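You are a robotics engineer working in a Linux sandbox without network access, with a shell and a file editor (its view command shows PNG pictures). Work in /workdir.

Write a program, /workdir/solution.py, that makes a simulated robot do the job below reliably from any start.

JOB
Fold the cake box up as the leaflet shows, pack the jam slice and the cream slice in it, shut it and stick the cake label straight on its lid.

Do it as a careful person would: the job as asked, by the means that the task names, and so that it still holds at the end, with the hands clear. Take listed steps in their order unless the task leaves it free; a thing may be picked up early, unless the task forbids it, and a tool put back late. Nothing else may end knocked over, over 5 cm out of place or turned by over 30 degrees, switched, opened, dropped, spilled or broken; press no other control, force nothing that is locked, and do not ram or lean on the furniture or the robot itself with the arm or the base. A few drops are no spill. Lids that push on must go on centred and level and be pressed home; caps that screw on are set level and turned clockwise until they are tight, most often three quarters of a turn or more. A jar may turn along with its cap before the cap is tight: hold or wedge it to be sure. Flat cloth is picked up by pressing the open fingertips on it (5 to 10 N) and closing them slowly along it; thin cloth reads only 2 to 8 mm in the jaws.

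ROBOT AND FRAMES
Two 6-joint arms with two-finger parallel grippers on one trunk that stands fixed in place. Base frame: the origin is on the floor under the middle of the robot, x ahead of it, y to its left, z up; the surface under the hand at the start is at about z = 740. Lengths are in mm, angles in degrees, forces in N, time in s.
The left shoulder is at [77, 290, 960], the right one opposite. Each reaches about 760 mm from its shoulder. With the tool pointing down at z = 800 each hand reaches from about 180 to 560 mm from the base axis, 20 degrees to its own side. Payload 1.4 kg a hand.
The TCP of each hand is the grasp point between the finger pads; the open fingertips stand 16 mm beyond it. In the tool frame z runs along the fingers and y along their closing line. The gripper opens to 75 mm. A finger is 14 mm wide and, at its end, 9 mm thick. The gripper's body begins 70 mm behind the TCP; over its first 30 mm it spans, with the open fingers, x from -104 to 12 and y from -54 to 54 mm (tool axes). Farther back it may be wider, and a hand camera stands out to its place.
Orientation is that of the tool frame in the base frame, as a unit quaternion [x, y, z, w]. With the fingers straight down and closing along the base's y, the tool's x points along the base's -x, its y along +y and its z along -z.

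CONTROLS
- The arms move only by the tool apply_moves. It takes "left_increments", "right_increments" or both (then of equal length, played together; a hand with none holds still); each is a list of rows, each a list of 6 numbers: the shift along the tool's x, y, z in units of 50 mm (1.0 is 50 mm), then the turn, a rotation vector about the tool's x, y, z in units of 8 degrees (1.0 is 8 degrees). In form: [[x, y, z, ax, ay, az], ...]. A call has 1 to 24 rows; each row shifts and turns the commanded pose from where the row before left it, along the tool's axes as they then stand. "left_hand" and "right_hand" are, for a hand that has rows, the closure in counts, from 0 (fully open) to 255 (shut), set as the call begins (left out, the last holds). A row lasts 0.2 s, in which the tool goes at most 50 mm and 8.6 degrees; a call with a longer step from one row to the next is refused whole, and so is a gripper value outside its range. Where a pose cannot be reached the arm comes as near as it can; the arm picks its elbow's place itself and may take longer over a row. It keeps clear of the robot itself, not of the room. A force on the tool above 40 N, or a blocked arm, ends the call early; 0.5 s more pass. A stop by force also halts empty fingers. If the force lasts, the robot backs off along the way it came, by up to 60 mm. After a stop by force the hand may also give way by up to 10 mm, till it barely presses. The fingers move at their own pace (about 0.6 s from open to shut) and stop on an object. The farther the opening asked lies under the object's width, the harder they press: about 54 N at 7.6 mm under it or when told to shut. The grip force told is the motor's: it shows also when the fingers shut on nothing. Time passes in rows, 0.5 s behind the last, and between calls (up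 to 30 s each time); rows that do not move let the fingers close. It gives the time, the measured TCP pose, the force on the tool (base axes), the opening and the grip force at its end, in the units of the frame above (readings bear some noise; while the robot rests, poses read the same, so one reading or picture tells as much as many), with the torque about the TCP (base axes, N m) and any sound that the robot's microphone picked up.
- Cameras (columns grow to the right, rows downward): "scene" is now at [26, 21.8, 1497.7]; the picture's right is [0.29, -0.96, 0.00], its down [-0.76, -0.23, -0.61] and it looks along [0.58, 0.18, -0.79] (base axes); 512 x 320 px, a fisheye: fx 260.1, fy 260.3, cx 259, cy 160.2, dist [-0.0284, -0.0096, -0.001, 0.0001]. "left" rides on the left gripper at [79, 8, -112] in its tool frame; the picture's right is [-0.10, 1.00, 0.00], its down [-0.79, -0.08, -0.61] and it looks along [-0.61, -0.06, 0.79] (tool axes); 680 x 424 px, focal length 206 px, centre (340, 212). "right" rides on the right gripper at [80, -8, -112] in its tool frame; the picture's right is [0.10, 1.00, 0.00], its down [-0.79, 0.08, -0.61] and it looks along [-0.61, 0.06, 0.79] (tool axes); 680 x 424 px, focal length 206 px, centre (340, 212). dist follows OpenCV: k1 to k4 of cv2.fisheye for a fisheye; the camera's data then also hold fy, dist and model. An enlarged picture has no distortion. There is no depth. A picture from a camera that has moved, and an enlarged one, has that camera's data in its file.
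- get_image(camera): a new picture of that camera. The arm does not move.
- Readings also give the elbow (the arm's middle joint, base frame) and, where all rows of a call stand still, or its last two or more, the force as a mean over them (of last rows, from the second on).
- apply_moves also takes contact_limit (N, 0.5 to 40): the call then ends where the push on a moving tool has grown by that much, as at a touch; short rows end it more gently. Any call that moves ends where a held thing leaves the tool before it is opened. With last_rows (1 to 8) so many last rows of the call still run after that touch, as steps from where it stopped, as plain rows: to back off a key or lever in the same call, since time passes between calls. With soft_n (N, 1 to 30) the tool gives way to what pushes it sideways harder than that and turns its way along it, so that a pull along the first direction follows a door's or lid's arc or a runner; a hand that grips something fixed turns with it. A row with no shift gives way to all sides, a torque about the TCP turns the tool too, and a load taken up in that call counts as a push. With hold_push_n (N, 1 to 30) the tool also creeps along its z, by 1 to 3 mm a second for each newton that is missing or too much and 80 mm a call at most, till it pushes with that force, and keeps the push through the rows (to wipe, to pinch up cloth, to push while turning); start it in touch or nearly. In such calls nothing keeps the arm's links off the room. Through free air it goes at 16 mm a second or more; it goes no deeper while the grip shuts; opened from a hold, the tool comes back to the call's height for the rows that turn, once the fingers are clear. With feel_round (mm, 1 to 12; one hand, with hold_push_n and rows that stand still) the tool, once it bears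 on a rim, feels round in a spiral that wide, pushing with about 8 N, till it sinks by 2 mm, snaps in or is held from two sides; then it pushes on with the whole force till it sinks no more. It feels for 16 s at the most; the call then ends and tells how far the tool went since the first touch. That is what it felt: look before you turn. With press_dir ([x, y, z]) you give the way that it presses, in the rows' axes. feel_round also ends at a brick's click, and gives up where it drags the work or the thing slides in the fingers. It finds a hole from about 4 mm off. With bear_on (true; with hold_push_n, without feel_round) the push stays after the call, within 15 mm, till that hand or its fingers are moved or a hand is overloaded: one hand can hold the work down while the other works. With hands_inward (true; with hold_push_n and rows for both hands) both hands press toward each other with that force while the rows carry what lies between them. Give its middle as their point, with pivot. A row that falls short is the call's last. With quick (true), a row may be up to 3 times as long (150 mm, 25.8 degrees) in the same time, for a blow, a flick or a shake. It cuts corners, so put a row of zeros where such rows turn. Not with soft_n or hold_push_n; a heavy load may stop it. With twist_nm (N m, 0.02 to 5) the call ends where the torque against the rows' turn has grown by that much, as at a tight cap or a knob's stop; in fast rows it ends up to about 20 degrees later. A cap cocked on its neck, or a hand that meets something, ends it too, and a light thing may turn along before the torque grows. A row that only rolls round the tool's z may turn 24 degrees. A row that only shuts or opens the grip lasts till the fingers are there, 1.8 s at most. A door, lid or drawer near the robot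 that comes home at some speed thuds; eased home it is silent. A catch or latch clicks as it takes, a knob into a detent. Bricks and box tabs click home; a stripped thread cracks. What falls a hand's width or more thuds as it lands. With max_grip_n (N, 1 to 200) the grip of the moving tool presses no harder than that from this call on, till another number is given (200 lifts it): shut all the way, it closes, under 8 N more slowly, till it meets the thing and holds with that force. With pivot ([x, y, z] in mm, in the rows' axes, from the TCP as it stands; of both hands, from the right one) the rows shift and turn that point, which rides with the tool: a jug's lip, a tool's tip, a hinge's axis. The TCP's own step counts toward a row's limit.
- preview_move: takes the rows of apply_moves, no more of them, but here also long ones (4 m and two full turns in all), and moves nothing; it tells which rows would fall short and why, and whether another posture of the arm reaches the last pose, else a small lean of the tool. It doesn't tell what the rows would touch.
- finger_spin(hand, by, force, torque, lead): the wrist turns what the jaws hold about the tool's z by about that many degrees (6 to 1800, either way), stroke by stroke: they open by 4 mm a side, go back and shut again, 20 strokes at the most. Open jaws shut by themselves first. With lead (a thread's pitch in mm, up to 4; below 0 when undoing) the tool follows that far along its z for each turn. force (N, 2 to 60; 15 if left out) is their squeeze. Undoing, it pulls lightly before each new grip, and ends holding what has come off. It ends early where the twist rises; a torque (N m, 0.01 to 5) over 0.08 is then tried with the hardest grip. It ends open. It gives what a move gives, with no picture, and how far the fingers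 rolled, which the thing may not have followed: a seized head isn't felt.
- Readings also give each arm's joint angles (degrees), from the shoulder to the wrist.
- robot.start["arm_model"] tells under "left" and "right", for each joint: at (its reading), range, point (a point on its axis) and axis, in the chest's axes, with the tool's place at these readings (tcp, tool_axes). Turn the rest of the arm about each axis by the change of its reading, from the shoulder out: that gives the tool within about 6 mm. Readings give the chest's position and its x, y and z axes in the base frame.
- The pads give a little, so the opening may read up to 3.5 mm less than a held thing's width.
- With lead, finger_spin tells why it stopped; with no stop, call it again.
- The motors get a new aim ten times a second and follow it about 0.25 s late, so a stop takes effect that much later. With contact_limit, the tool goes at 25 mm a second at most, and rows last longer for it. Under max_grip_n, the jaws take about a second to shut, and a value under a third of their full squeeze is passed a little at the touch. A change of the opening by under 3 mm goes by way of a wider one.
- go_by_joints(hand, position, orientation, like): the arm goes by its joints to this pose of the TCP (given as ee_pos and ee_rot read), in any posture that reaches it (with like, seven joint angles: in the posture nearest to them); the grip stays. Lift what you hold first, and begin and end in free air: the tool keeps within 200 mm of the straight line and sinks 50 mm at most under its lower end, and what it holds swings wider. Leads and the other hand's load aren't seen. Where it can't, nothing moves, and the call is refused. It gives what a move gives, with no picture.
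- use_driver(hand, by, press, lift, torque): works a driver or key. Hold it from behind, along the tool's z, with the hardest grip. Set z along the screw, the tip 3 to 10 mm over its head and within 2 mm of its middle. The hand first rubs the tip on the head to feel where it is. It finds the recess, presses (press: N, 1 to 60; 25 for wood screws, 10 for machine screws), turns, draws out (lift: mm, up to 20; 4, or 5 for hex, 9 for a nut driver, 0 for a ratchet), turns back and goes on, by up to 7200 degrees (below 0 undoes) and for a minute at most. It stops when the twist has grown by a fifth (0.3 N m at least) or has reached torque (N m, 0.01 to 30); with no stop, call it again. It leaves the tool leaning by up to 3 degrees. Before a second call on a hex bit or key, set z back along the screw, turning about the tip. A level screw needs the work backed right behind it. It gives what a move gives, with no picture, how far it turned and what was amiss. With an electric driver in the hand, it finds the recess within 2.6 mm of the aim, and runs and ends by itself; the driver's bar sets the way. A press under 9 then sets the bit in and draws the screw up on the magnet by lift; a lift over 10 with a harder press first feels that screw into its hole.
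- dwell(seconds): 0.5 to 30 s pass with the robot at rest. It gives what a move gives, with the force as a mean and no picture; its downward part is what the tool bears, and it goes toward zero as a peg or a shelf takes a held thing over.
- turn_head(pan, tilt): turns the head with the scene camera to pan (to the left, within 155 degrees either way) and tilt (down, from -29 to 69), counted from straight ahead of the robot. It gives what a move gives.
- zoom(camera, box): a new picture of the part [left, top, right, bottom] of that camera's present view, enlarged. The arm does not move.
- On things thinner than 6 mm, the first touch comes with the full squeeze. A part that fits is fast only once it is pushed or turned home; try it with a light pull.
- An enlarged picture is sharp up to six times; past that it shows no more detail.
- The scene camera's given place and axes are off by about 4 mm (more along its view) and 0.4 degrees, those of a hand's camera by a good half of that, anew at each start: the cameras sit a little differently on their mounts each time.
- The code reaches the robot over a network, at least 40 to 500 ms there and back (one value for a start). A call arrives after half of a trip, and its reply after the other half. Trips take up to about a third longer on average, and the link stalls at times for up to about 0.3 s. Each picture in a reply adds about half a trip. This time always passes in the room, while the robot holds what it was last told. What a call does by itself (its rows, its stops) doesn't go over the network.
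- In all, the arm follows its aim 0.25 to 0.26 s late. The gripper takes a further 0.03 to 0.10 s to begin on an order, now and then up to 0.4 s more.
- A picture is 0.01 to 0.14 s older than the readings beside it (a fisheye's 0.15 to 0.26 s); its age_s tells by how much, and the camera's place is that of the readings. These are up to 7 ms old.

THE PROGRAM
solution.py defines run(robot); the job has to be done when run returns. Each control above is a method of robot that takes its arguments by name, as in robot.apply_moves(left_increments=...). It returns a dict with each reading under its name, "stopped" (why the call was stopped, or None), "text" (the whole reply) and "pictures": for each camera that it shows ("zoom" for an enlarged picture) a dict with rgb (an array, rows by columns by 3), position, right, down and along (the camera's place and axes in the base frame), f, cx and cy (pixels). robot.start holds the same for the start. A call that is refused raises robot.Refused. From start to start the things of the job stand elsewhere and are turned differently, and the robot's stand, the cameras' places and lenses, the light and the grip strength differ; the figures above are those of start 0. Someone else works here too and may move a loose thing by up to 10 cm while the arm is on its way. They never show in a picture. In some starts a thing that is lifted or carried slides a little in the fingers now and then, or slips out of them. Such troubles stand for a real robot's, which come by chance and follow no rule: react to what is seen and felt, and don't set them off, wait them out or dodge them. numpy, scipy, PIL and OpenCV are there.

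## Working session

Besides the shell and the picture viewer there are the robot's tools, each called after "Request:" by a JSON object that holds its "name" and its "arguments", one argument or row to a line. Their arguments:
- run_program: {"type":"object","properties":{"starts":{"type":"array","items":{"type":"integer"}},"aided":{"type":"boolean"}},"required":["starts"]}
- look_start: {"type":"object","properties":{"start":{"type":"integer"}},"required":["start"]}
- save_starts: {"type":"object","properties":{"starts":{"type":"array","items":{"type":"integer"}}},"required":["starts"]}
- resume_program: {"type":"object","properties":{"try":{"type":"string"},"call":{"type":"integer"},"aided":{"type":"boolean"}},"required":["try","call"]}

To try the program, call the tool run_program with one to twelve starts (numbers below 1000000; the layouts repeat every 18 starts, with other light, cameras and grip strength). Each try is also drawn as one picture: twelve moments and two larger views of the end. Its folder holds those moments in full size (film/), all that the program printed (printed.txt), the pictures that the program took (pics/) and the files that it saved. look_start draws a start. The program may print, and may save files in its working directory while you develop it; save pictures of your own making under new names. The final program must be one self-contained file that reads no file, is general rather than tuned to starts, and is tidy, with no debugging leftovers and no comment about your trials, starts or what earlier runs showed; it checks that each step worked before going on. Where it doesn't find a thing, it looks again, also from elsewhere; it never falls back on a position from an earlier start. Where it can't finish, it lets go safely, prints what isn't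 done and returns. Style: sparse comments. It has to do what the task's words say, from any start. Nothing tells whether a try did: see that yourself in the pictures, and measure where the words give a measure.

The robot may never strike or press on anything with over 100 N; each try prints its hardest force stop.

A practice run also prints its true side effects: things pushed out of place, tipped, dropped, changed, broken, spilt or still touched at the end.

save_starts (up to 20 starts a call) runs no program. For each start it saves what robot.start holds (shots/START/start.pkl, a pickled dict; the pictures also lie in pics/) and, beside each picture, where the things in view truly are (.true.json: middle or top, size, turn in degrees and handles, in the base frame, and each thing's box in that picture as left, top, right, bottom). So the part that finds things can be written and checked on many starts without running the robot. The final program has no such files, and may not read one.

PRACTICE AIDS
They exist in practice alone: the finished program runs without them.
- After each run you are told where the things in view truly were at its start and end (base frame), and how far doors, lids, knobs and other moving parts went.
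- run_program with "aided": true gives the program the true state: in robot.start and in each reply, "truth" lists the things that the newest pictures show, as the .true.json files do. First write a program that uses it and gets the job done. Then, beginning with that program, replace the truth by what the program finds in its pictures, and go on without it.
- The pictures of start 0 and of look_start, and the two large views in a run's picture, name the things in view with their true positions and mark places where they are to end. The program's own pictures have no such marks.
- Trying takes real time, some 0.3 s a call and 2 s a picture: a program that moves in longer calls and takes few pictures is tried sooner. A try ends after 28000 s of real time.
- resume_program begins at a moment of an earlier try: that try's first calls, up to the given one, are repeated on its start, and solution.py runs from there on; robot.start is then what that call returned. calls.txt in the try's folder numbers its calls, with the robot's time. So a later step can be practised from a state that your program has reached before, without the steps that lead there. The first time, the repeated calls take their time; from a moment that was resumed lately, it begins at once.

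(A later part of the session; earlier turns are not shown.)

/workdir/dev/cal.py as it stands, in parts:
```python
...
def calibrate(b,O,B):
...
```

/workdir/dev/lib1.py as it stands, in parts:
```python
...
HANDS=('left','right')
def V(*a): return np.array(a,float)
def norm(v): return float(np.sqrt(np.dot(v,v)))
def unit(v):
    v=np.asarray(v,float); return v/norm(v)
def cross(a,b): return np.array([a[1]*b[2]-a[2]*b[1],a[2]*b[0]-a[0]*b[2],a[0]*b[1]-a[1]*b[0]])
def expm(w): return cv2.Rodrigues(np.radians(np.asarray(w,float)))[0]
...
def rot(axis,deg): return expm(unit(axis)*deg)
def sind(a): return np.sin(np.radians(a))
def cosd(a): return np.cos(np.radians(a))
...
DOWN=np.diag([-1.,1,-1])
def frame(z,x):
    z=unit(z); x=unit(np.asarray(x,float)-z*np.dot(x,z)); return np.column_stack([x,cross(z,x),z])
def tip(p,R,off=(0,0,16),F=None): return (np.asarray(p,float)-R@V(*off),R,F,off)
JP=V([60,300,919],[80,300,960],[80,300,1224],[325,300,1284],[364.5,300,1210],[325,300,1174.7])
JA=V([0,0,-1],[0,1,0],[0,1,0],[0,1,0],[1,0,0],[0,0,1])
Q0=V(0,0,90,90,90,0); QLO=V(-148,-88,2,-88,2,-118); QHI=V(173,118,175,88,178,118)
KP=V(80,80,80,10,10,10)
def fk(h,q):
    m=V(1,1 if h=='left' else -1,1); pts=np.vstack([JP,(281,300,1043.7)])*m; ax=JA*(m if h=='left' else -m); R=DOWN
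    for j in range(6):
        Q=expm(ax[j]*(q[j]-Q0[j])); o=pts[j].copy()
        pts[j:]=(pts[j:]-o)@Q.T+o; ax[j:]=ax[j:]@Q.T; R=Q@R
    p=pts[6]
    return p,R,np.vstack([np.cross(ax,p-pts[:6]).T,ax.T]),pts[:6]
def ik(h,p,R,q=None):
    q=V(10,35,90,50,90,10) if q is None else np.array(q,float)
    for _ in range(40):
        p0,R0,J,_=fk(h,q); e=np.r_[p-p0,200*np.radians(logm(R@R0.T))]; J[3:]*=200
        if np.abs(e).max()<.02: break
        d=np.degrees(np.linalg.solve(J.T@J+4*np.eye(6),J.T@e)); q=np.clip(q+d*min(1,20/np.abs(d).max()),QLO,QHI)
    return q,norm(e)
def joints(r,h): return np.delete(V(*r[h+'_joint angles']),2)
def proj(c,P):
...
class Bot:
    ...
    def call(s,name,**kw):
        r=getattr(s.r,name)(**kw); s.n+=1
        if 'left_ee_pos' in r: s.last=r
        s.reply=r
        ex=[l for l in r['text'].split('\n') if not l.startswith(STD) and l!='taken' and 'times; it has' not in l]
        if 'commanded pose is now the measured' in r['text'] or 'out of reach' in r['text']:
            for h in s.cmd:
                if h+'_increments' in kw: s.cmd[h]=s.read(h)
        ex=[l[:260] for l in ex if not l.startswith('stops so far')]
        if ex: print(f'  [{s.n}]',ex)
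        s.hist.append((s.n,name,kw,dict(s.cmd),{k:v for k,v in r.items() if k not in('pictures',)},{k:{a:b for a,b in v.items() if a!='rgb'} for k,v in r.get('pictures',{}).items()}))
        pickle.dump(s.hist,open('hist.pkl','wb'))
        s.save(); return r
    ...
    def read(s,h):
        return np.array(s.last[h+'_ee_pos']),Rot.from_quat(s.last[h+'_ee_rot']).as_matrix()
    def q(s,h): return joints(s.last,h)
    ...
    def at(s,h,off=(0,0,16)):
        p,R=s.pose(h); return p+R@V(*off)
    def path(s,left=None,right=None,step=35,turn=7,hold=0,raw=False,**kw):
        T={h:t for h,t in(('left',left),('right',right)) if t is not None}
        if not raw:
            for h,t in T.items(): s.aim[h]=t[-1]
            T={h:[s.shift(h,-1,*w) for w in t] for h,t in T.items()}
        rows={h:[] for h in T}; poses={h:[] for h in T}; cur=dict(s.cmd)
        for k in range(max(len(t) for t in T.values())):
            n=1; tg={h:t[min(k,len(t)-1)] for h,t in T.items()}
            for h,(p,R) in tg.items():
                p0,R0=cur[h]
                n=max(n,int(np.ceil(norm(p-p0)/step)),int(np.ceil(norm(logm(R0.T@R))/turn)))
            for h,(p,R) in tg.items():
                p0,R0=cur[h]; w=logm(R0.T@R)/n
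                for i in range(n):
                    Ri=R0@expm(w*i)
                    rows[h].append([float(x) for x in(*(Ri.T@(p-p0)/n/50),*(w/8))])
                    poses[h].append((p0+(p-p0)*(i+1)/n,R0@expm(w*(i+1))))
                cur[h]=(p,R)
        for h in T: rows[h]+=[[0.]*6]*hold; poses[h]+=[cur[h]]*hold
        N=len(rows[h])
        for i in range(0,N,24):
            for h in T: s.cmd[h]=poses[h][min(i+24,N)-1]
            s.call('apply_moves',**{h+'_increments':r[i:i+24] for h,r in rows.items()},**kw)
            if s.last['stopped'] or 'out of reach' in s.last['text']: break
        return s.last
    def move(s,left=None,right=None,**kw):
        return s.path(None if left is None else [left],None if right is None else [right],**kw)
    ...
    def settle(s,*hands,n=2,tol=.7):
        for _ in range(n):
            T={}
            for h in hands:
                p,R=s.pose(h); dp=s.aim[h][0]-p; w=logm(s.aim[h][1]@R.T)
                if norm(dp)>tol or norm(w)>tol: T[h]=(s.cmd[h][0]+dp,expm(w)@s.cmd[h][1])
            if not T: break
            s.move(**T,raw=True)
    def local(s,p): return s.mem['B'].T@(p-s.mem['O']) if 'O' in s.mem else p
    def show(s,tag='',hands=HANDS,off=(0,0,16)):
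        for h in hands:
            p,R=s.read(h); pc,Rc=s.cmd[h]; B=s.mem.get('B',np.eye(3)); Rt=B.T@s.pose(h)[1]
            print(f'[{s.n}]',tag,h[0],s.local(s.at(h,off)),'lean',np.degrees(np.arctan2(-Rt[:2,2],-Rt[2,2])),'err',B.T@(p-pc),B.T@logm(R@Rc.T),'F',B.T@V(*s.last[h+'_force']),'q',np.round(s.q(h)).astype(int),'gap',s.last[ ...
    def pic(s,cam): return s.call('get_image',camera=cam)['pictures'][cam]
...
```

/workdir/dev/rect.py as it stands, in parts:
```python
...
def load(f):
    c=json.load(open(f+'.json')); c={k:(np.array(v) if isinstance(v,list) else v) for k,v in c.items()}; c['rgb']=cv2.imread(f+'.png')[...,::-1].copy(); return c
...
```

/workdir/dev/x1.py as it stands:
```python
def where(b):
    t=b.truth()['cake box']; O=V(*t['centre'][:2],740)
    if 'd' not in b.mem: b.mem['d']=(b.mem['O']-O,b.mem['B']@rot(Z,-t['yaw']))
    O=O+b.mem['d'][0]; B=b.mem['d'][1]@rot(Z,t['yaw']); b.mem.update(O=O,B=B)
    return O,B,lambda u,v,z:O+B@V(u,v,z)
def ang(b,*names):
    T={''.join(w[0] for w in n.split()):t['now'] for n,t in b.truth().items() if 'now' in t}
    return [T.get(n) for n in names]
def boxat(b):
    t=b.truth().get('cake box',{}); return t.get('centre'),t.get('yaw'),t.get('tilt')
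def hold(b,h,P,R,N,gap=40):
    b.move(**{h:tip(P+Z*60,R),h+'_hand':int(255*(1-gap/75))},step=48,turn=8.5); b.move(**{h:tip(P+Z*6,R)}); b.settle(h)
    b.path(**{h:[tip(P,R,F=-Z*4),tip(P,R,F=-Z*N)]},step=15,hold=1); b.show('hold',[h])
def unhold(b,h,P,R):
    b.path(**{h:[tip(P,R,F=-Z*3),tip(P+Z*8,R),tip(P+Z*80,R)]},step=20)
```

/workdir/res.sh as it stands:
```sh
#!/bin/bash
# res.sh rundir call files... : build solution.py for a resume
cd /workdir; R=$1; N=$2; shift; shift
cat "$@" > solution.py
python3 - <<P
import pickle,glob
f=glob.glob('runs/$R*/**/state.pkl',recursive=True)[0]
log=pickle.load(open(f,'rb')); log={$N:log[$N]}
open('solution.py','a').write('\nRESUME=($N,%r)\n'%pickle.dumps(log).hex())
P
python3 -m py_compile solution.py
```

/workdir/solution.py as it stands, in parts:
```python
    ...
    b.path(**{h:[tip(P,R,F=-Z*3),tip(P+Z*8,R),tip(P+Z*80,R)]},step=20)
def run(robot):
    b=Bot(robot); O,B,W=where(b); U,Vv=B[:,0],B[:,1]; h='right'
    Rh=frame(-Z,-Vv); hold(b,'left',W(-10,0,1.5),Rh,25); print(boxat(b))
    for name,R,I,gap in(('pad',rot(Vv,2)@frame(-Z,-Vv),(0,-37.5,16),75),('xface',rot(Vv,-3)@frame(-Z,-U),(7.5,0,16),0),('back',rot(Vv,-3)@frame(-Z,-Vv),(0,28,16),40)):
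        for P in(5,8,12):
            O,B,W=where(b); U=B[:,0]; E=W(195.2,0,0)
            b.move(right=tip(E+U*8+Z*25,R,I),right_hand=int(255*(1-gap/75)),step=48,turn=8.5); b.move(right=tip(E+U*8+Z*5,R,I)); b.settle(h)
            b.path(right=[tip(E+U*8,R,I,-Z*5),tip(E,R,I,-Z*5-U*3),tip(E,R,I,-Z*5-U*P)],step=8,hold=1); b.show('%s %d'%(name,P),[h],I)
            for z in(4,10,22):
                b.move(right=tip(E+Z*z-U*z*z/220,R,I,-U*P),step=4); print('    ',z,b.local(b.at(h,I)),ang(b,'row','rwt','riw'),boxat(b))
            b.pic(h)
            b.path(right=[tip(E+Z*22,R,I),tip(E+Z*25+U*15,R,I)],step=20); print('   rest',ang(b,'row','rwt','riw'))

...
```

View /workdir/runs/030_start2/film.png

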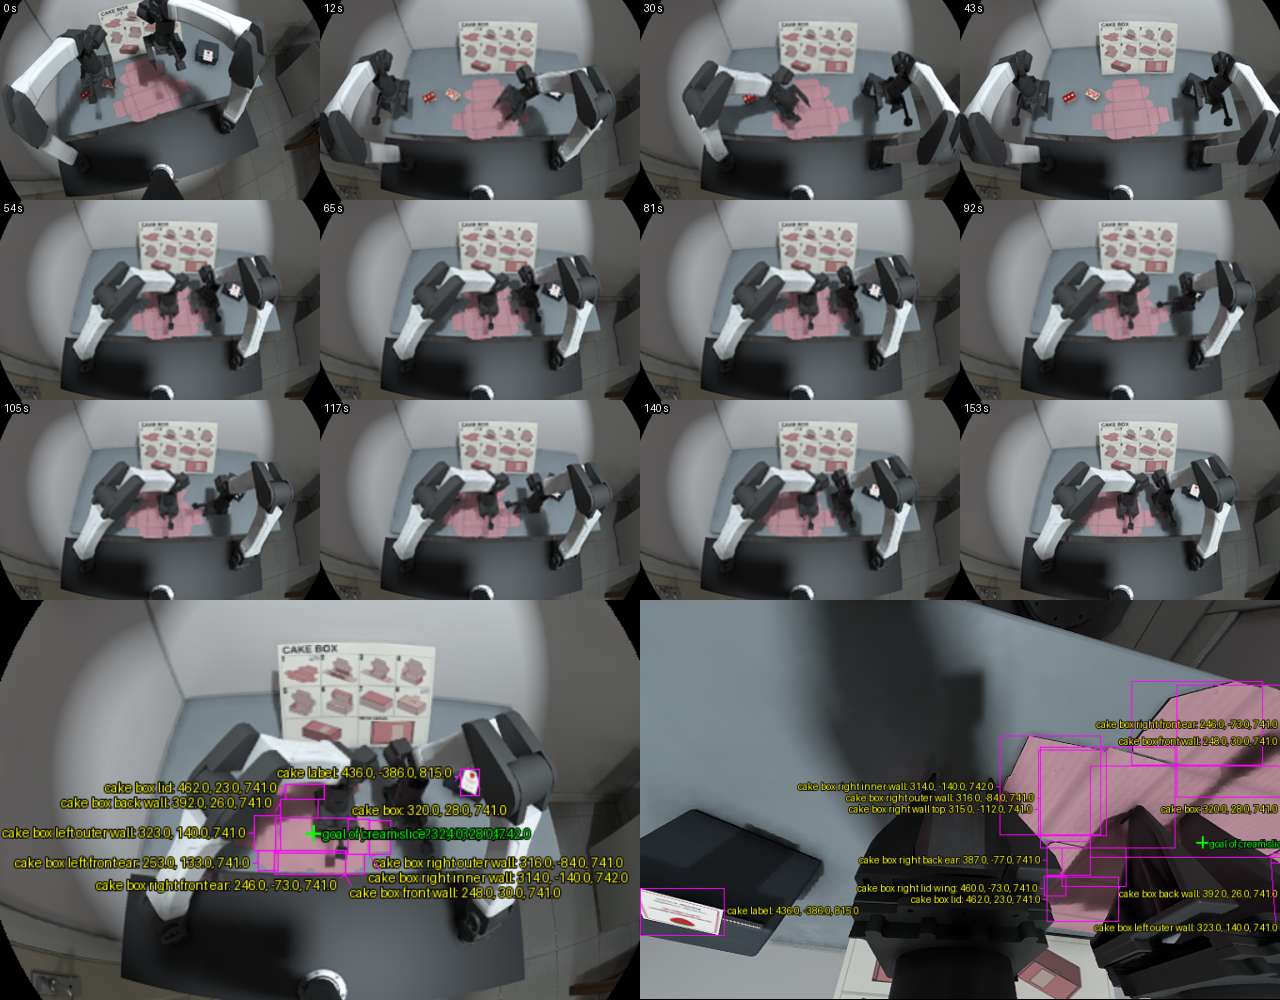

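```bash
cd /workdir
cat > dev/coll3.py <<'E'
exec(open('dev/lib1.py').read())
import re,glob,sys
def links(h,q):
    m=V(1,1 if h=='left' else -1,1); pts=JP*m; ax=JA*(m if h=='left' else -m); R=np.eye(3); F=[]
    for j in range(6):
        Q=expm(ax[j]*(q[j]-Q0[j])); o=pts[j].copy()
        pts[j:]=(pts[j:]-o)@Q.T+o; ax[j:]=ax[j:]@Q.T; R=Q@R
        F.append((o,R*m))
    return F[2:]
def arr(L): return np.array([[f[0] for f in F] for F in L]),np.array([[f[1] for f in F] for F in L])
if __name__=='__main__':
    A=[];B=[];kind=[];gaps=[]
    for f in sorted(glob.glob('runs/*/coll.pkl')):
      for a,pa,Ra,far,pb,Rb,closed,t in pickle.load(open(f,'rb')):
        Bh='right' if a=='left' else 'left'
        m=re.search(r'row 2 \(row 2: the arm would meet the other arm; short by ([\d.]+) mm and ([\d.]+)',t)
        if m and t.count('would fall short')==1: k=float(m.group(1)); hit=True
        elif t.startswith('every'): k=0; hit=False
        else: continue
        if k>norm(far-pb)-8: continue
        qa=ik(a,pa,Ra)[0]; qb=None
        for e in(0,15,40):
            if k+e>norm(far-pb): break
            qb,err=ik(Bh,pb+unit(far-pb)*(k+e),Rb,qb)
            if err>1: break
            A.append(links(a,qa)); B.append(links(Bh,qb)); kind.append(-1 if(hit and e==0) else e*.25*hit); gaps.append(0 if closed else 37.5)
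    pickle.dump((arr(A),arr(B),np.array(kind),np.array(gaps)),open('dev/collD.pkl','wb')); print(len(kind))
E
python3 dev/coll3.py
cat > dev/coll4.py <<'E'
import numpy as np,pickle,sys
np.set_printoptions(precision=0,suppress=True,linewidth=200)
(Ao,AR),(Bo,BR),kind,gaps=pickle.load(open('dev/collD.pkl','rb'))
# link 0 forearm (origin J4), 1 (origin J5), 2 (origin J6), 3 tool (origin J7 point); axes = base axes at Q0; fing flag
init=[(0,0,0,0,0,45),(0,0,100,0,50,35),(0,0,180,0,60,35),(0,0,245,0,60,40),(1,0,0,0,-30,35),(1,0,40,0,-30,30),(1,0,60,0,-74,35),(1,0,85,0,-74,35),(2,0,-40,0,0,35),(2,0,-40,0,-40,35),(2,0,0,0,0,30)]
tool=[(0,0,-130,33),(0,0,-100,33),(-80,35,-90,20),(-40,40,-90,20),(0,40,-90,20),(-60,0,-90,20),(79,0,-112,22),(45,0,-115,15)]
for x,y,z,r in tool:
    for s in((1,-1) if y else(1,)): init.append((3,0,-44-x,s*y,-131-z,r))
for x,y,z,r in[(0,4,8,9),(-12,6,-15,14),(-35,8,-45,16),(0,8,-45,14)]:
    for s in(1,-1): init.append((3,s,-44-x,s*y,-131-z,r))
init=np.array(init,float); L=init[:,0].astype(int); FG=init[:,1]; x0=init[:,2:].copy()
def centres(o,R,x):
    loc=x[None,:,:3]+gaps[:,None,None]*FG[None,:,None]*np.array([0,1,0])
    return o[:,L]+np.einsum('nmij,nmj->nmi',R[:,L],loc)
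def ev(x):
    a,b=centres(Ao,AR,x),centres(Bo,BR,x); d=np.sqrt(np.maximum((a*a).sum(-1)[:,:,None]+(b*b).sum(-1)[:,None]-2*a@b.transpose(0,2,1),1e-6))-x[:,3][:,None]-x[:,3]
    k=d.reshape(len(d),-1).argmin(1); i,j=np.divmod(k,len(x)); n=np.arange(len(d)); u=a[n,i]-b[n,j]; u/=np.linalg.norm(u,axis=1)[:,None]
    J=np.zeros((len(d),len(x),4)); np.add.at(J,(n,i),np.c_[np.einsum('nij,ni->nj',AR[n,L[i]],u),-np.ones(len(n))]); np.add.at(J,(n,j),np.c_[-np.einsum('nij,ni->nj',BR[n,L[j]],u),-np.ones(len(n))])
    return d[n,i,j],J.reshape(len(d),-1),i,j
hit=kind<0
def cost(d): r=np.where(hit,d,np.minimum(d-kind,0)); return r,np.sqrt(1+(r/2)**2).sum()
rng=np.random.default_rng(0); x=x0.copy(); best=(1e9,x)
for rnd in range(40):
    for it in range(25):
        d,J,i,j=ev(x); r,c=cost(d); w=(hit|(r<0))/np.sqrt(1+(r/2)**2); lam=.002
        if c<best[0]: best=(c,x.copy())
        dx=-np.linalg.solve(J.T@(J*w[:,None])+(lam+.3)*np.eye(J.shape[1]),J.T@(w*r)+lam*(x-x0).ravel()); x=x+np.clip(dx,-6,6).reshape(x.shape); x[:,3]=np.maximum(x[:,3],7)
    x=best[1].copy(); d,J,i,j=ev(x); use=np.bincount(np.r_[i[hit],j[hit]],minlength=len(x))
    if rnd%8==0 or rnd==39: print(rnd,best[0],np.percentile(d[hit],[1,5,25,50,75,95,99]),flush=True)
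    x+=rng.normal(0,1,x.shape)*np.where(use<6,12,2)[:,None]
x=best[1]; 
for l,f,s,u in zip(L,FG,x,use): print(l,int(f),s if l<3 else np.array([-44-s[0],s[1],-131-s[2],s[3]]),u)
pickle.dump((L,FG,x),open('dev/collM.pkl','wb'))
E
time OMP_NUM_THREADS=1 python3 dev/coll4.py
```

```text
1979
0 3125.058465016502 [-9. -6. -2. -1.  1.  7. 18.]
8 3080.757176908559 [-8. -6. -2. -1.  1.  6. 17.]
16 3080.757176908559 [-8. -6. -2. -1.  1.  6. 17.]
24 3035.8385724658037 [-8. -6. -2. -1.  1.  6. 15.]
32 3035.8385724658037 [-8. -6. -2. -1.  1.  6. 15.]
39 3035.8385724658037 [-8. -6. -2. -1.  1.  6. 15.]
0 0 [-8. -5. -2. 36.] 0
0 0 [80. 11. 36. 46.] 1
0 0 [180.   7.  53.  39.] 2
0 0 [246. -50.  51.  12.] 0
1 0 [  1. -35. -13.  30.] 92
1 0 [ 63.   1. -50.  39.] 85
1 0 [ 68.  -5. -76.  34.] 233
1 0 [ 74.   0. -81.  31.] 174
2 0 [-31. -10.  -6.  27.] 15
2 0 [-45.  -3. -16.  31.] 14
2 0 [20.  8.  5. 43.] 19
3 0 [ -61.  -44. -142.    7.] 23
3 0 [  1.  -9. -79.   7.] 15
3 0 [-99.  30. -88.   7.] 46
3 0 [-107.  -35.  -95.    7.] 98
3 0 [ -36.   32. -123.   16.] 0
3 0 [ -46.  -54. -101.    7.] 40
3 0 [  3.  33. -88.   7.] 7
3 0 [ -14.  -46. -104.    7.] 26
3 0 [-62.  -4. -88.   7.] 16
3 0 [  92.   -3. -127.    7.] 42
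3 0 [  52.   -7. -126.    7.] 18
3 1 [ 11. -13.  28.   7.] 5
3 -1 [-8. -9.  2.  7.] 25
3 1 [-22.   8. -20.   7.] 18
3 -1 [-16. -19. -27.   7.] 28
3 1 [-52.  20. -48.   7.] 19
3 -1 [-45. -10. -42.   7.] 33
3 1 [ 20.  24. -58.   7.] 4
3 -1 [  3. -13. -52.   7.] 42
real	0m52.846s
user	0m44.317s
sys	0m8.510s
```

```bash
cd /workdir
cat > dev/geo2.py <<'E'
def links(h,q):
    m=V(1,1 if h=='left' else -1,1); pts=JP*m; ax=JA*(m if h=='left' else -m); R=np.eye(3); F=[]
    for j in range(6):
        Q=expm(ax[j]*(q[j]-Q0[j])); o=pts[j].copy()
        pts[j:]=(pts[j:]-o)@Q.T+o; ax[j:]=ax[j:]@Q.T; R=Q@R
        F.append((o,R*m))
    return F[2:]
WR=[(0,0,0,0,40),(0,60,0,30,38),(0,120,0,50,36),(0,180,5,55,37),(0,245,0,60,35),(1,1,-35,-13,30),(1,1,20,0,30),(1,63,1,-50,39),(1,68,-5,-76,34),(1,74,0,-81,31),(2,-31,-10,-6,27),(2,-45,-3,-16,31),(2,20,8,5,43)]
BODY=[(x,y,z,5) for x in np.linspace(-101,8,8) for y in np.linspace(-48,48,7) for z in(-76,-98) if abs(y)<(45 if x<-90 else 99)]+[(-44,0,-115,32),(-44,0,-135,32)]+[(79+a,b,-112+c,8) for a in(-10,10) for b in(-12,12) for c in(-12,8)]+[(52,0,-122,9),(25,0,-115,9)]
FING=[(x,y,z,3) for z in np.linspace(13,-68,10) for x in np.linspace(4.5,-4.5-.8*(13-z),5) for y in(3,5+.06*(13-z))]
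def spheres(h,q,gap):
    F=links(h,q); p,R=fk(h,q)[:2]; W=np.array([[*(F[l][0]+F[l][1]@V(x,y,z)),r] for l,x,y,z,r in WR])
    f=np.array(FING); T=np.vstack([BODY,f+(0,gap/2,0,0),(f+(0,gap/2,0,0))*(1,-1,1,1)])
    return np.vstack([W,np.c_[p+T[:,:3]@R.T,T[:,3]]])
def clear(a,b):
    d=np.linalg.norm(a[:,None,:3]-b[None,:,:3],axis=-1)-a[:,3][:,None]-b[:,3]; i,j=np.unravel_index(d.argmin(),d.shape); return d[i,j],part(i),part(j)
def part(i): return 'arm%d'%WR[i][0] if i<len(WR) else 'cam' if len(WR)+len(BODY)-10<=i<len(WR)+len(BODY) else 'body' if i<len(WR)+len(BODY) else 'fing'
def deck(a):
    d=np.hypot(np.maximum(a[:,0]-130,0),np.maximum(a[:,2]-905,0))-a[:,3]; return d.min(),part(d.argmin())
E
cat > dev/coll5.py <<'E'
exec(open('dev/lib1.py').read()); exec(open('dev/geo2.py').read())
S=pickle.load(open('dev/collS.pkl','rb'))
D=[(clear(spheres(s[0],s[1],0 if s[4] else 75),spheres(s[2],s[3],0 if s[4] else 75)),s[5]) for s in S if s[6]<s[7]-8]
import collections
G=collections.defaultdict(list)
for (d,a,b),hit in D:
    if hit: G[tuple(sorted((a,b)))].append(d)
for k,v in G.items(): print(k,len(v),np.percentile(v,[5,50,95]))
print(np.percentile([d[0][0] for d in D if d[1]],[1,5,25,50,75,95,99]))
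for h,q in(('right',[66,8,135,27,125,-4]),('right',[-1,1,169,-15,46,34]),('right',[2,9,169,-25,47,38])): print(deck(spheres(h,V(*q),75)))
import re
for a,pa,Ra,far,pb,Rb,closed,t in pickle.load(open('runs/028_start3/coll.pkl','rb')):
    if "body" in t: print(t[:150],pa,far)
E
python3 dev/coll5.py | cut -c1-220 | head -32
```

```text
('fing', 'fing') 20 [-5.4 -4.3 11.4]
('body', 'fing') 92 [-7.  -5.1  0.8]
('body', 'body') 179 [-16.   -6.4  -0.9]
('arm1', 'arm1') 92 [-4.3 -1.1  3.1]
('cam', 'cam') 7 [-12.1  -7.9  -1.1]
('body', 'cam') 76 [-30.1  -9.8  -4.1]
('cam', 'fing') 10 [-9.1 -7.9 -3.4]
('arm1', 'body') 62 [-7.9 -0.5 18.1]
('arm1', 'cam') 16 [-12.9  -8.2   7.2]
('arm1', 'arm2') 7 [-0.1  0.7 13.5]
('arm2', 'cam') 8 [-16.4 -12.1  -6.5]
('arm2', 'body') 1 [-4. -4. -4.]
[-25.7 -18.3  -7.6  -5.1  -2.    3.5  15. ]
(np.float64(12.704848356554184), 'cam')
(np.float64(-8.0), 'cam')
(np.float64(-8.0), 'cam')
left hand would fall short: row 1, 2 (row 1: the arm would meet the robot's body; short by 62.0 mm and 18.0 degrees; another posture of the arm reache [311.  -87.2 823.2] [231.8 230.  830.6]
left hand would fall short: row 1, 2 (row 1: the arm would meet the robot's body; short by 26.0 mm and 15.0 degrees; no clear posture reaches the last [354.8 -25.8 790. ] [258.1 230.  769.3]
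left hand would fall short: row 1, 2 (row 1: the arm would meet the robot's body; short by 27.0 mm and 4.0 degrees; another posture of the arm reaches [302.4 -60.5 827.8] [200.7 230.  829.4]
left hand would fall short: row 1, 2 (row 1: the arm would meet the robot's body; short by 14.0 mm and 10.0 degrees; no clear posture reaches the last [319.5 -15.4 798. ] [265.2 230.  811.2]
right hand would fall short: row 1, 2 (row 1: the arm would meet the robot's body; short by 33.0 mm and 19.0 degrees; no clear posture reaches the las [308.9  34.4 813.5] [ 216.7 -230.   822.9]
right hand would fall short: row 1, 2 (row 1: the arm would meet the robot's body; short by 56.0 mm and 38.0 degrees; no clear posture reaches the las [303.5  29.3 820.2] [ 221.5 -230.   787.4]
right hand would fall short: row 2 (row 2: the arm would meet the robot's body; short by 167.0 mm and 0.0 degrees; no clear posture reaches the last p [312.5  45.6 790.3] [ 212.4 -230.   802.9]
left hand would fall short: row 1, 2 (row 1: the arm would meet the robot's body; short by 12.0 mm and 5.0 degrees; no clear posture reaches the last  [310.4 -65.8 799.6] [224.3 230.  816.4]
right hand would fall short: row 1, 2 (row 1: the arm would meet the robot's body; short by 42.0 mm and 8.0 degrees; no clear posture reaches the last [331.   84.4 792.8] [ 236.5 -230.   758.8]
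right hand would fall short: row 1, 2 (row 1: the arm would meet the robot's body; short by 7.0 mm and 1.0 degrees; no clear posture reaches the last  [340.8  65.9 818.4] [ 255.9 -230.   778.5]
left hand would fall short: row 1, 2 (row 1: the arm would meet the robot's body; short by 89.0 mm and 12.0 degrees; no clear posture reaches the last [314.  -16.9 808.8] [208.  230.  794.4]
left hand would fall short: row 1, 2 (row 1: the arm would meet the robot's body; short by 7.0 mm and 2.0 degrees; no clear posture reaches the last p [325.8 -91.9 822.7] [298.9 230.  800.5]
left hand would fall short: row 2 (row 2: the arm would meet the robot's body; short by 230.0 mm and 0.0 degrees; another posture of the arm reaches t [314.3 -35.8 828.1] [217.2 230.  824.4]
right hand would fall short: row 1, 2 (row 1: the arm would meet the robot's body; short by 50.0 mm and 19.0 degrees; no clear posture reaches the las [300.1  90.  794.8] [ 200.7 -230.   784.1]
right hand would fall short: row 1, 2 (row 1: the arm would meet the robot's body; short by 10.0 mm and 6.0 degrees; no clear posture reaches the last [328.   78.7 796.6] [ 244.9 -230.   769.9]
left hand would fall short: row 1, 2 (row 1: the arm would meet the robot's body; short by 10.0 mm and 2.0 degrees; no clear posture reaches the last  [314.  -28.7 790.3] [267.5 230.  798.1]
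```

```bash
cd /workdir && cat > dev/fake.py <<'E'
"""dry run of solution.py: python3 dev/fake.py RUN CALL"""
import sys,glob,os,builtins
src=open('/workdir/solution.py').read(); geo=open('/workdir/dev/geo2.py').read()
import pickle
run=sys.argv[1]; call=int(sys.argv[2])
hist=pickle.load(open(glob.glob(f'/workdir/runs/{run}*/hist.pkl')[0],'rb')); H=[h for h in hist if h[0]<=call]
truth={}
for h in H:
    for t in h[4].get('truth',[]): truth[t['name']]=t
last=[h[4] for h in H if 'left_ee_pos' in h[4]][-1]
os.makedirs('/tmp/fake',exist_ok=True); os.chdir('/tmp/fake')
say=print; exec(src); exec(geo)
if len(sys.argv)<4: print=lambda *a,**k:None
class Fake:
    class Refused(Exception): pass
    def __init__(s):
        s.cmd=dict(H[-1][3]); s.q={h:joints(last,h) for h in HANDS}; s.gap={h:last[h+'_finger_gap'] for h in HANDS}; s.n=call; s.start=s.rep()
    def rep(s):
        r=dict(text='',stopped=None,truth=list(truth.values()),clock=0,pictures={})
        for h in HANDS:
            p,R=s.cmd[h]; r.update({h+'_ee_pos':p,h+'_ee_rot':Rot.from_matrix(R).as_quat(),h+'_joint angles':np.insert(s.q[h],2,0),h+'_finger_gap':s.gap[h],h+'_gripper_force':0,h+'_force':[0,0,0],h+'_moment':[0,0,0]})
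        return r
    def apply_moves(s,**kw):
        s.n+=1; W={}
        for h in HANDS:
            if h+'_hand' in kw: s.gap[h]=75*(1-kw[h+'_hand']/255)
        N=max(len(kw.get(h+'_increments',[])) for h in HANDS)
        for i in range(N):
            for h in HANDS:
                if h+'_increments' in kw:
                    r=V(*kw[h+'_increments'][i]); p,R=s.cmd[h]; s.cmd[h]=(p+R@r[:3]*50,R@expm(r[3:]*8))
                    if norm(r[:3])>1.001 or norm(r[3:])>1.075: W['step']=(0,i)
                    s.q[h],e=ik(h,*s.cmd[h],s.q[h]); m=np.minimum(s.q[h]-QLO,QHI-s.q[h])
                    if e>.5 or m.min()<2: W[h+' reach']=min(W.get(h+' reach',(9,)),(round(m.min()-e,1),i,list(np.round(s.q[h]).astype(int).tolist())))
            S={h:spheres(h,s.q[h],s.gap[h]) for h in HANDS}; d=clear(*S.values())
            if d[0]<6: W['arms']=min(W.get('arms',(99,)),(round(d[0]),i,*d[1:]))
            for h in HANDS:
                d=deck(S[h])
                if d[0]<12: W[h+' deck']=min(W.get(h+' deck',(99,)),(round(d[0]),i,d[1]))
        if W:
            f=sys._getframe(); ls=[]
            while f:
                if f.f_code.co_filename=='<string>': ls.append(f'{f.f_code.co_name}:{f.f_lineno-NL}')
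                f=f.f_back
            say(s.n,[l for l in ls[::-1] if l.split(':')[0] not in('path','move','call','apply_moves')],W)
        return s.rep()
    def get_image(s,camera): s.n+=1; r=s.rep(); r['pictures']={camera:dict(rgb=np.zeros((424,680,3),np.uint8),position=X,right=X,down=Y,along=Z,f=200,cx=340,cy=212)}; return r
    def zoom(s,**k): return s.get_image('zoom')
    def __getattr__(s,n):
        def f(**k): s.n+=1; return s.rep()
        return f
NL=src[:src.index('def run(')].count('\n')
Bot.settle=lambda *a,**k:None
Bot.save=lambda s:None
run_=globals()['run']; run_(Fake()); say('dry run done')
E
cat > dev/e20.py <<'E'
def run(robot):
    b=Bot(robot); O,B,W=where(b); U,Vv=B[:,0],B[:,1]; h='right'
    Rh=rot(Vv,-30)@frame(-Z,-U); hold(b,'left',W(-30,0,4),Rh,25,70); print(boxat(b))
    for name,R,I,gap in(('pad',rot(Vv,2)@frame(-Z,-Vv),(0,-37.5,16),75),('back',rot(Vv,-3)@frame(-Z,-Vv),(0,28,16),40),('back0',rot(Vv,-3)@frame(-Z,-Vv),(0,8,16),0)):
        for P in(5,8,12):
            O,B,W=where(b); U=B[:,0]; E=W(195.2,0,0)
            b.move(right=tip(E+U*8+Z*25,R,I),right_hand=int(255*(1-gap/75)),step=48,turn=8.5); b.move(right=tip(E+U*8+Z*5,R,I)); b.settle(h)
            b.path(right=[tip(E+U*8,R,I,-Z*5),tip(E,R,I,-Z*5-U*3),tip(E,R,I,-Z*5-U*P)],step=8,hold=1); b.show('%s %d'%(name,P),[h],I)
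            for z in(4,9,14):
                b.move(right=tip(E+Z*z-U*z*z/100,R,I,-U*P),step=4); print('    ',z,b.local(b.at(h,I)),ang(b,'row','rwt','riw'))
            b.path(right=[tip(E+Z*14,R,I),tip(E+Z*15+U*15,R,I)],step=20); print('   rest',ang(b,'row','rwt','riw'),boxat(b))
E
./res.sh 029 26 dev/lib1.py dev/x1.py dev/e20.py; time python3 dev/fake.py 029 26
```

```text
dry run done
real	0m6.043s
user	0m5.262s
sys	0m0.940s
```

Request:
{"name": "resume_program", "arguments": {
  "try": "029_start2",
  "call": 26,
  "aided": true
}}

```text
start 2: the program ran to its end; ended at 149 s after 85 calls; force stops 0; side effects: bx box is still touched; picture: runs/031_start2/film.png
truly, at the start (base frame, mm): cake box middle [313.0, -47.0, 741.0], turned -83.0 degrees; jam slice middle [420.0, 278.0, 753.0], turned -59.0 degrees; cake box inside top [317.0, -47.0, 742.0], turned -83.0 degrees; cream slice middle [436.0, 150.0, 753.0], turned 60.0 degrees; cake label middle [436.0, -386.0, 815.0], turned -119.0 degrees; cake box left inner wall middle [293.0, 120.0, 741.0], turned to -0.0 degrees (shut 90.0, open 0.0); cake box left wall top middle [297.0, 92.0, 741.0], turned to -0.0 degrees (shut 90.0, open 0.0); cake box left outer wall middle [300.0, 64.0, 741.0], turned to -0.0 degrees (shut 90.0, open 0.0); cake box left back ear middle [371.0, 64.0, 741.0], turned to 0.0 degrees (shut 90.0, open 0.0); cake box left front ear middle [231.0, 47.0, 741.0], turned to -0.0 degrees (shut 90.0, open 0.0); cake box right outer wall middle [327.0, -158.0, 741.0], turned to -0.0 degrees (shut 90.0, open 0.0); cake box left lid wing middle [445.0, 66.0, 741.0], turned to 0.0 degrees (shut 90.0, open 0.0); cake box right front ear middle [256.0, -158.0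, 741.0], turned to -0.0 degrees (shut 90.0, open 0.0); cake box right wall top middle [330.0, -186.0, 741.0], turned to -0.0 degrees (shut 90.0, open 0.0); cake box right back ear middle [395.0, -141.0, 741.0], turned to 0.0 degrees (shut 90.0, open 0.0); cake box front wall middle [242.0, -56.0, 741.0], turned to 0.0 degrees (shut 90.0, open 0.0)
truly, at the end (base frame, mm): cake box middle [314.0, -46.0, 741.0], turned -83.0 degrees; jam slice middle [420.0, 278.0, 753.0], turned -59.0 degrees; cake box inside top [318.0, -45.0, 742.0], turned -83.0 degrees; cream slice middle [436.0, 150.0, 753.0], turned 60.0 degrees; cake label middle [436.0, -386.0, 815.0], turned -119.0 degrees; cake box right inner wall middle [334.0, -213.0, 742.0], turned to 0.7 degrees (shut 90.0, open 0.0); cake box left outer wall middle [300.0, 65.0, 741.0], turned to 0.0 degrees (shut 90.0, open 0.0); cake box right wall top middle [330.0, -185.0, 741.0], turned to 0.6 degrees (shut 90.0, open 0.0); cake box front wall middle [243.0, -54.0, 741.0], turned to 0.0 degrees (shut 90.0, open 0.0); cake box back wall middle [385.0, -37.0, 741.0], turned to 0.0 degrees (shut 90.0, open 0.0); cake box left front ear middle [232.0, 48.0, 741.0], turned to 0.0 degrees (shut 90.0, open 0.0); cake box left back ear middle [371.0, 65.0, 741.0], turned to 0.1 degrees (shut 90.0, open 0.0); cake box left wall top middle [297.0, 93.0, 741.0], turned to -0.0 degrees (shut 90.0, open 0.0); cake box right outer wall middle [327.0, -157.0, 741.0], turned to -0.0 degrees (shut 90.0, open 0.0); cake box left inner wall middle [294.0, 121.0, 741.0], turned to -0.0 degrees (shut 90.0, open 0.0); cake box right back ear middle [396.0, -140.0, 741.0], turned to 0.0 degrees (shut 90.0, open 0.0)
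truly, parts that move: cake box left inner wall turns from 90 (shut) to 0 (open) degrees: -0 at the start, -0 to -0 on the way, -0 at the end; cake box left wall top turns from 90 (shut) to 0 (open) degrees: -0 at the start, -0 to -0 on the way, -0 at the end; cake box left outer wall turns from 90 (shut) to 0 (open) degrees: -0 at the start, -0 to -0 on the way, 0 at the end; cake box left back ear turns from 90 (shut) to 0 (open) degrees: 0 at the start, 0 to 0.1 on the way, 0.1 at the end; cake box left front ear turns from 90 (shut) to 0 (open) degrees: -0 at the start, -0 to -0 on the way, 0 at the end; cake box right outer wall turns from 90 (shut) to 0 (open) degrees: -0 at the start, -0.1 to 1.9 on the way, -0 at the end; cake box left lid wing turns from 90 (shut) to 0 (open) degrees: 0 at the start, 0 to 0 on the way, 0 at the end; cake box right front ear turns from 90 (shut) to 0 (open) degrees: -0 at the start, -0 to -0 on the way, 0 at the end
1.7, 1.6]
     14 [190.9   1.   12.5] [-0.0, 6.6, 7.3]
   rest [0.2, 0.7, 0.8] ([314.0, -47.0, 741.0], -83.0, 0)
[53] pad 12 r [191.3   0.1  -0.4] lean [ 3.  -0.1] err [51.1 -5.1 -1.8] [ -0.6 -12.7   0. ] F [11.8 -0.4  5. ] q [ 17  33 118  29  88  10] gap 75.1 0.2
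     4 [190.9   0.4   1.1] [0.1, 1.3, 1.3]
     9 [190.3   0.3   6.4] [-0.0, 4.0, 4.5]
     14 [189.3   0.2  12.4] [-0.0, 6.9, 8.3]
   rest [0.2, 0.7, 0.8] ([314.0, -47.0, 741.0], -83.0, 0)
[62] back 5 r [194.    2.3  -0.5] lean [-2.6 -0.6] err [18.6  3.5  5.9] [ 0.7 -4.3  0.4] F [ 5.3 -0.2  4.6] q [  9  32 119  28  94   1] gap 39.1 0.0
     4 [193.9   2.6   1.4] [0.0, 1.5, 1.5]
     9 [193.2   2.    6.3] [0.2, 4.0, 3.9]
     14 [192.1   2.   11.5] [-0.0, 7.1, 7.1]
   rest [0.2, 0.7, 0.8] ([314.0, -47.0, 741.0], -83.0, 0)
[71] back 8 r [192.8   1.2  -0.5] lean [-2.3 -0.4] err [30.3  2.6  5.1] [ 0.6 -7.1  0.3] F [8.3 1.8 4.5] q [  9  32 119  29  93   1] gap 38.9 0.1
     4 [192.6   1.    2. ] [-0.0, 1.8, 2.0]
     9 [191.2   0.8   7.4] [-0.0, 4.7, 4.9]
     14 [189.8   1.5  13.8] [-0.0, 8.0, 8.8]
   rest [0.1, 0.7, 0.8] ([314.0, -47.0, 741.0], -83.0, 0)
[80] back 12 r [191.6   1.1  -0.6] lean [-2.1 -0.3] err [46.1  3.2  3.4] [  0.8 -11.2   0.6] F [11.2  2.2  3.8] q [  9  32 119  29  93   1] gap 38.9 0.1
     4 [191.4   1.    3.3] [-0.0, 2.4, 2.9]
     9 [188.9   1.    8.6] [-0.0, 5.1, 6.0]
     14 [187.8   1.2  15.5] [-0.1, 8.5, 10.4]
   rest [-0.0, 0.6, 0.7] ([314.0, -46.0, 741.0], -83.0, 0)
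[89] back0 5 r [193.5   1.3  -0.5] lean [-2.7 -0.3] err [19.6  1.   5.8] [ 0.2 -4.9  0.2] F [ 4.9 -0.4  3.5] q [ 12  33 119  29  93   5] gap 0.0 38.9
     4 [193.4   1.2   1.6] [0.1, 1.5, 1.4]
     9 [192.6   0.9   6.7] [0.4, 3.8, 3.8]
     14 [191.7   1.1  12.5] [-0.0, 7.1, 7.5]
   rest [0.2, 0.7, 0.8] ([314.0, -46.0, 741.0], -83.0, 0)
[98] back0 8 r [192.7  -0.4  -0.5] lean [-2.3  0.1] err [31.9 -1.2  4.8] [-0.3 -7.7  0.3] F [7.4 3.5 3.1] q [ 12  33 119  29  93   5] gap 0.0 38.2
     4 [192.5  -0.6   2.2] [-0.0, 2.1, 2.2]
     9 [190.7  -0.5   7.8] [-0.0, 5.0, 5.3]
     14 [189.7  -0.4  13.3] [-0.0, 7.9, 8.4]
   rest [0.0, 0.7, 0.8] ([314.0, -46.0, 741.0], -83.0, 0)
[107] back0 12 r [191.6   1.4  -0.6] lean [-2.  -0.3] err [48.  -0.   2.7] [  0.1 -11.6   0.6] F [11.5 -1.1  3.6] q [ 12  33 119  29  93   5] gap 0.0 38.7
     4 [191.4   1.4   1.5] [-0.0, 1.4, 1.6]
     9 [188.7   1.5   9.3] [-0.0, 5.3, 6.3]
     14 [187.4   1.4  15.1] [-0.1, 8.2, 9.9]
   rest [-0.0, 0.6, 0.7] ([314.0, -46.0, 741.0], -83.0, 0)
```

```bash
cd /workdir && head -24 $(ls -d runs/*|tail -1)/printed.txt | cut -c1-200
```

```text
[30] hold l [-41.9  -4.5  -1.6] lean [-27.4   0.6] err [80.  50.  50.8] [  9.3 -17.2  -1.1] F [-1.9 -2.9 24.3] q [ 46  34 119   7  72 -36] gap 69.9 0.1
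([313.0, -47.0, 741.0], -83.0, 0)
[35] pad 5 r [193.2   0.8  -0.1] lean [ 2.4 -0.2] err [22.  -1.6  4.2] [-0.2 -5.7  0.4] F [ 5.4 -0.8  3.4] q [ 17  33 118  29  88   9] gap 75.1 0.4
     4 [193.4   0.8   1.9] [0.8, -0.0, -0.0]
     9 [193.1   0.8   6.2] [1.6, 1.6, 1.4]
     14 [192.5   0.9  12.1] [0.4, 5.6, 5.5]
   rest [0.1, 0.4, 0.5] ([313.0, -47.0, 741.0], -83.0, 0)
[44] pad 8 r [192.3   0.8  -0.3] lean [ 2.7 -0.2] err [34.4 -3.   2. ] [-0.4 -8.6  0.1] F [ 7.5 -0.4  5.2] q [ 17  33 118  29  88  10] gap 75.1 0.6
     4 [192.5   1.    0.6] [0.3, 0.4, 0.5]
     9 [192.1   1.    6.1] [1.9, 1.7, 1.6]
     14 [190.9   1.   12.5] [-0.0, 6.6, 7.3]
   rest [0.2, 0.7, 0.8] ([314.0, -47.0, 741.0], -83.0, 0)
[53] pad 12 r [191.3   0.1  -0.4] lean [ 3.  -0.1] err [51.1 -5.1 -1.8] [ -0.6 -12.7   0. ] F [11.8 -0.4  5. ] q [ 17  33 118  29  88  10] gap 75.1 0.2
     4 [190.9   0.4   1.1] [0.1, 1.3, 1.3]
     9 [190.3   0.3   6.4] [-0.0, 4.0, 4.5]
     14 [189.3   0.2  12.4] [-0.0, 6.9, 8.3]
   rest [0.2, 0.7, 0.8] ([314.0, -47.0, 741.0], -83.0, 0)
[62] back 5 r [194.    2.3  -0.5] lean [-2.6 -0.6] err [18.6  3.5  5.9] [ 0.7 -4.3  0.4] F [ 5.3 -0.2  4.6] q [  9  32 119  28  94   1] gap 39.1 0.0
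     4 [193.9   2.6   1.4] [0.0, 1.5, 1.5]
     9 [193.2   2.    6.3] [0.2, 4.0, 3.9]
     14 [192.1   2.   11.5] [-0.0, 7.1, 7.1]
   rest [0.2, 0.7, 0.8] ([314.0, -47.0, 741.0], -83.0, 0)
[71] back 8 r [192.8   1.2  -0.5] lean [-2.3 -0.4] err [30.3  2.6  5.1] [ 0.6 -7.1  0.3] F [8.3 1.8 4.5] q [  9  32 119  29  93   1] gap 38.9 0.1
     4 [192.6   1.    2. ] [-0.0, 1.8, 2.0]
```

```bash
cd /workdir
cat >> dev/x1.py <<'E'
def load(b,h,I=(0,0,16)):
    """force at tool point I and left-over moment, from the joints' sag"""
    q=ik(h,*b.read(h),b.q(h))[0]; qc=ik(h,*b.cmd[h],q)[0]; p,R,J,_=fk(h,q); w=np.linalg.solve(J.T,KP*np.radians(qc-q)*1000)
    return w[:3],w[3:]-cross(R@V(*I),w[:3])
E
cat > dev/e21.py <<'E'
def run(robot):
    b=Bot(robot); O,B,W=where(b); U,Vv=B[:,0],B[:,1]; h='right'
    Rh=rot(Vv,-38)@frame(-Z,-U); PH=W(15,5,5); hold(b,'left',PH,Rh,28,70); print(boxat(b))
    R=rot(U,-3)@rot(Vv,20)@frame(-Z,U); I=(7.5,8*np.sign(R[:,1]@Vv),16); H=W(40,-46,.7); E=H-Vv*52-Z*.7; P=8
    b.move(right=tip(E-Vv*8+Z*60,R,I),right_hand=255,step=48,turn=8.5); b.move(right=tip(E-Vv*8+Z*5,R,I)); b.settle(h)
    b.path(right=[tip(E-Vv*8,R,I,-Z*5),tip(E,R,I,-Z*5+Vv*3),tip(E,R,I,-Z*4+Vv*P)],step=8,hold=1); b.show('in',[h],I)
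    for a in(8,16,25,35,45,55,65):
        d=-Vv*cosd(a)+Z*sind(a); n=Vv*sind(a)+Z*cosd(a); f=min(a,9.6+.4*a)*167*.06/52
        b.move(right=tip(H+d*52,R,I,-d*P+n*f),step=6); F=load(b,h,I)[0]
        print('    ',a,b.local(b.at(h,I)),ang(b,'fw'),'Fn %.1f P %.1f'%(F@n,-F@d),boxat(b))
    b.path(right=[tip(H+d*52,R,I),tip(H-Vv*65+Z*45,R,I),tip(H-Vv*65+Z*120+U*60,R,I)],step=15); print('   rest',ang(b,'fw'),boxat(b))
    unhold(b,'left',PH,Rh); b.move(left=(V(300,250,900),DOWN),step=48); b.pic('scene')
E
./res.sh 029 26 dev/lib1.py dev/x1.py dev/e21.py; python3 dev/fake.py 029 26
```

```text
32 ['run:6'] {'arms': (4, 11, 'arm1', 'body')}
33 ['run:9'] {'arms': (3, 0, 'arm1', 'body')}
34 ['run:9'] {'arms': (6, 0, 'arm1', 'body')}
dry run done
```

```bash
cd /workdir && sed -i 's/rot(Vv,20)/rot(Vv,26)/' dev/e21.py && ./res.sh 029 26 dev/lib1.py dev/x1.py dev/e21.py; python3 dev/fake.py 029 26
```

```text
dry run done
```

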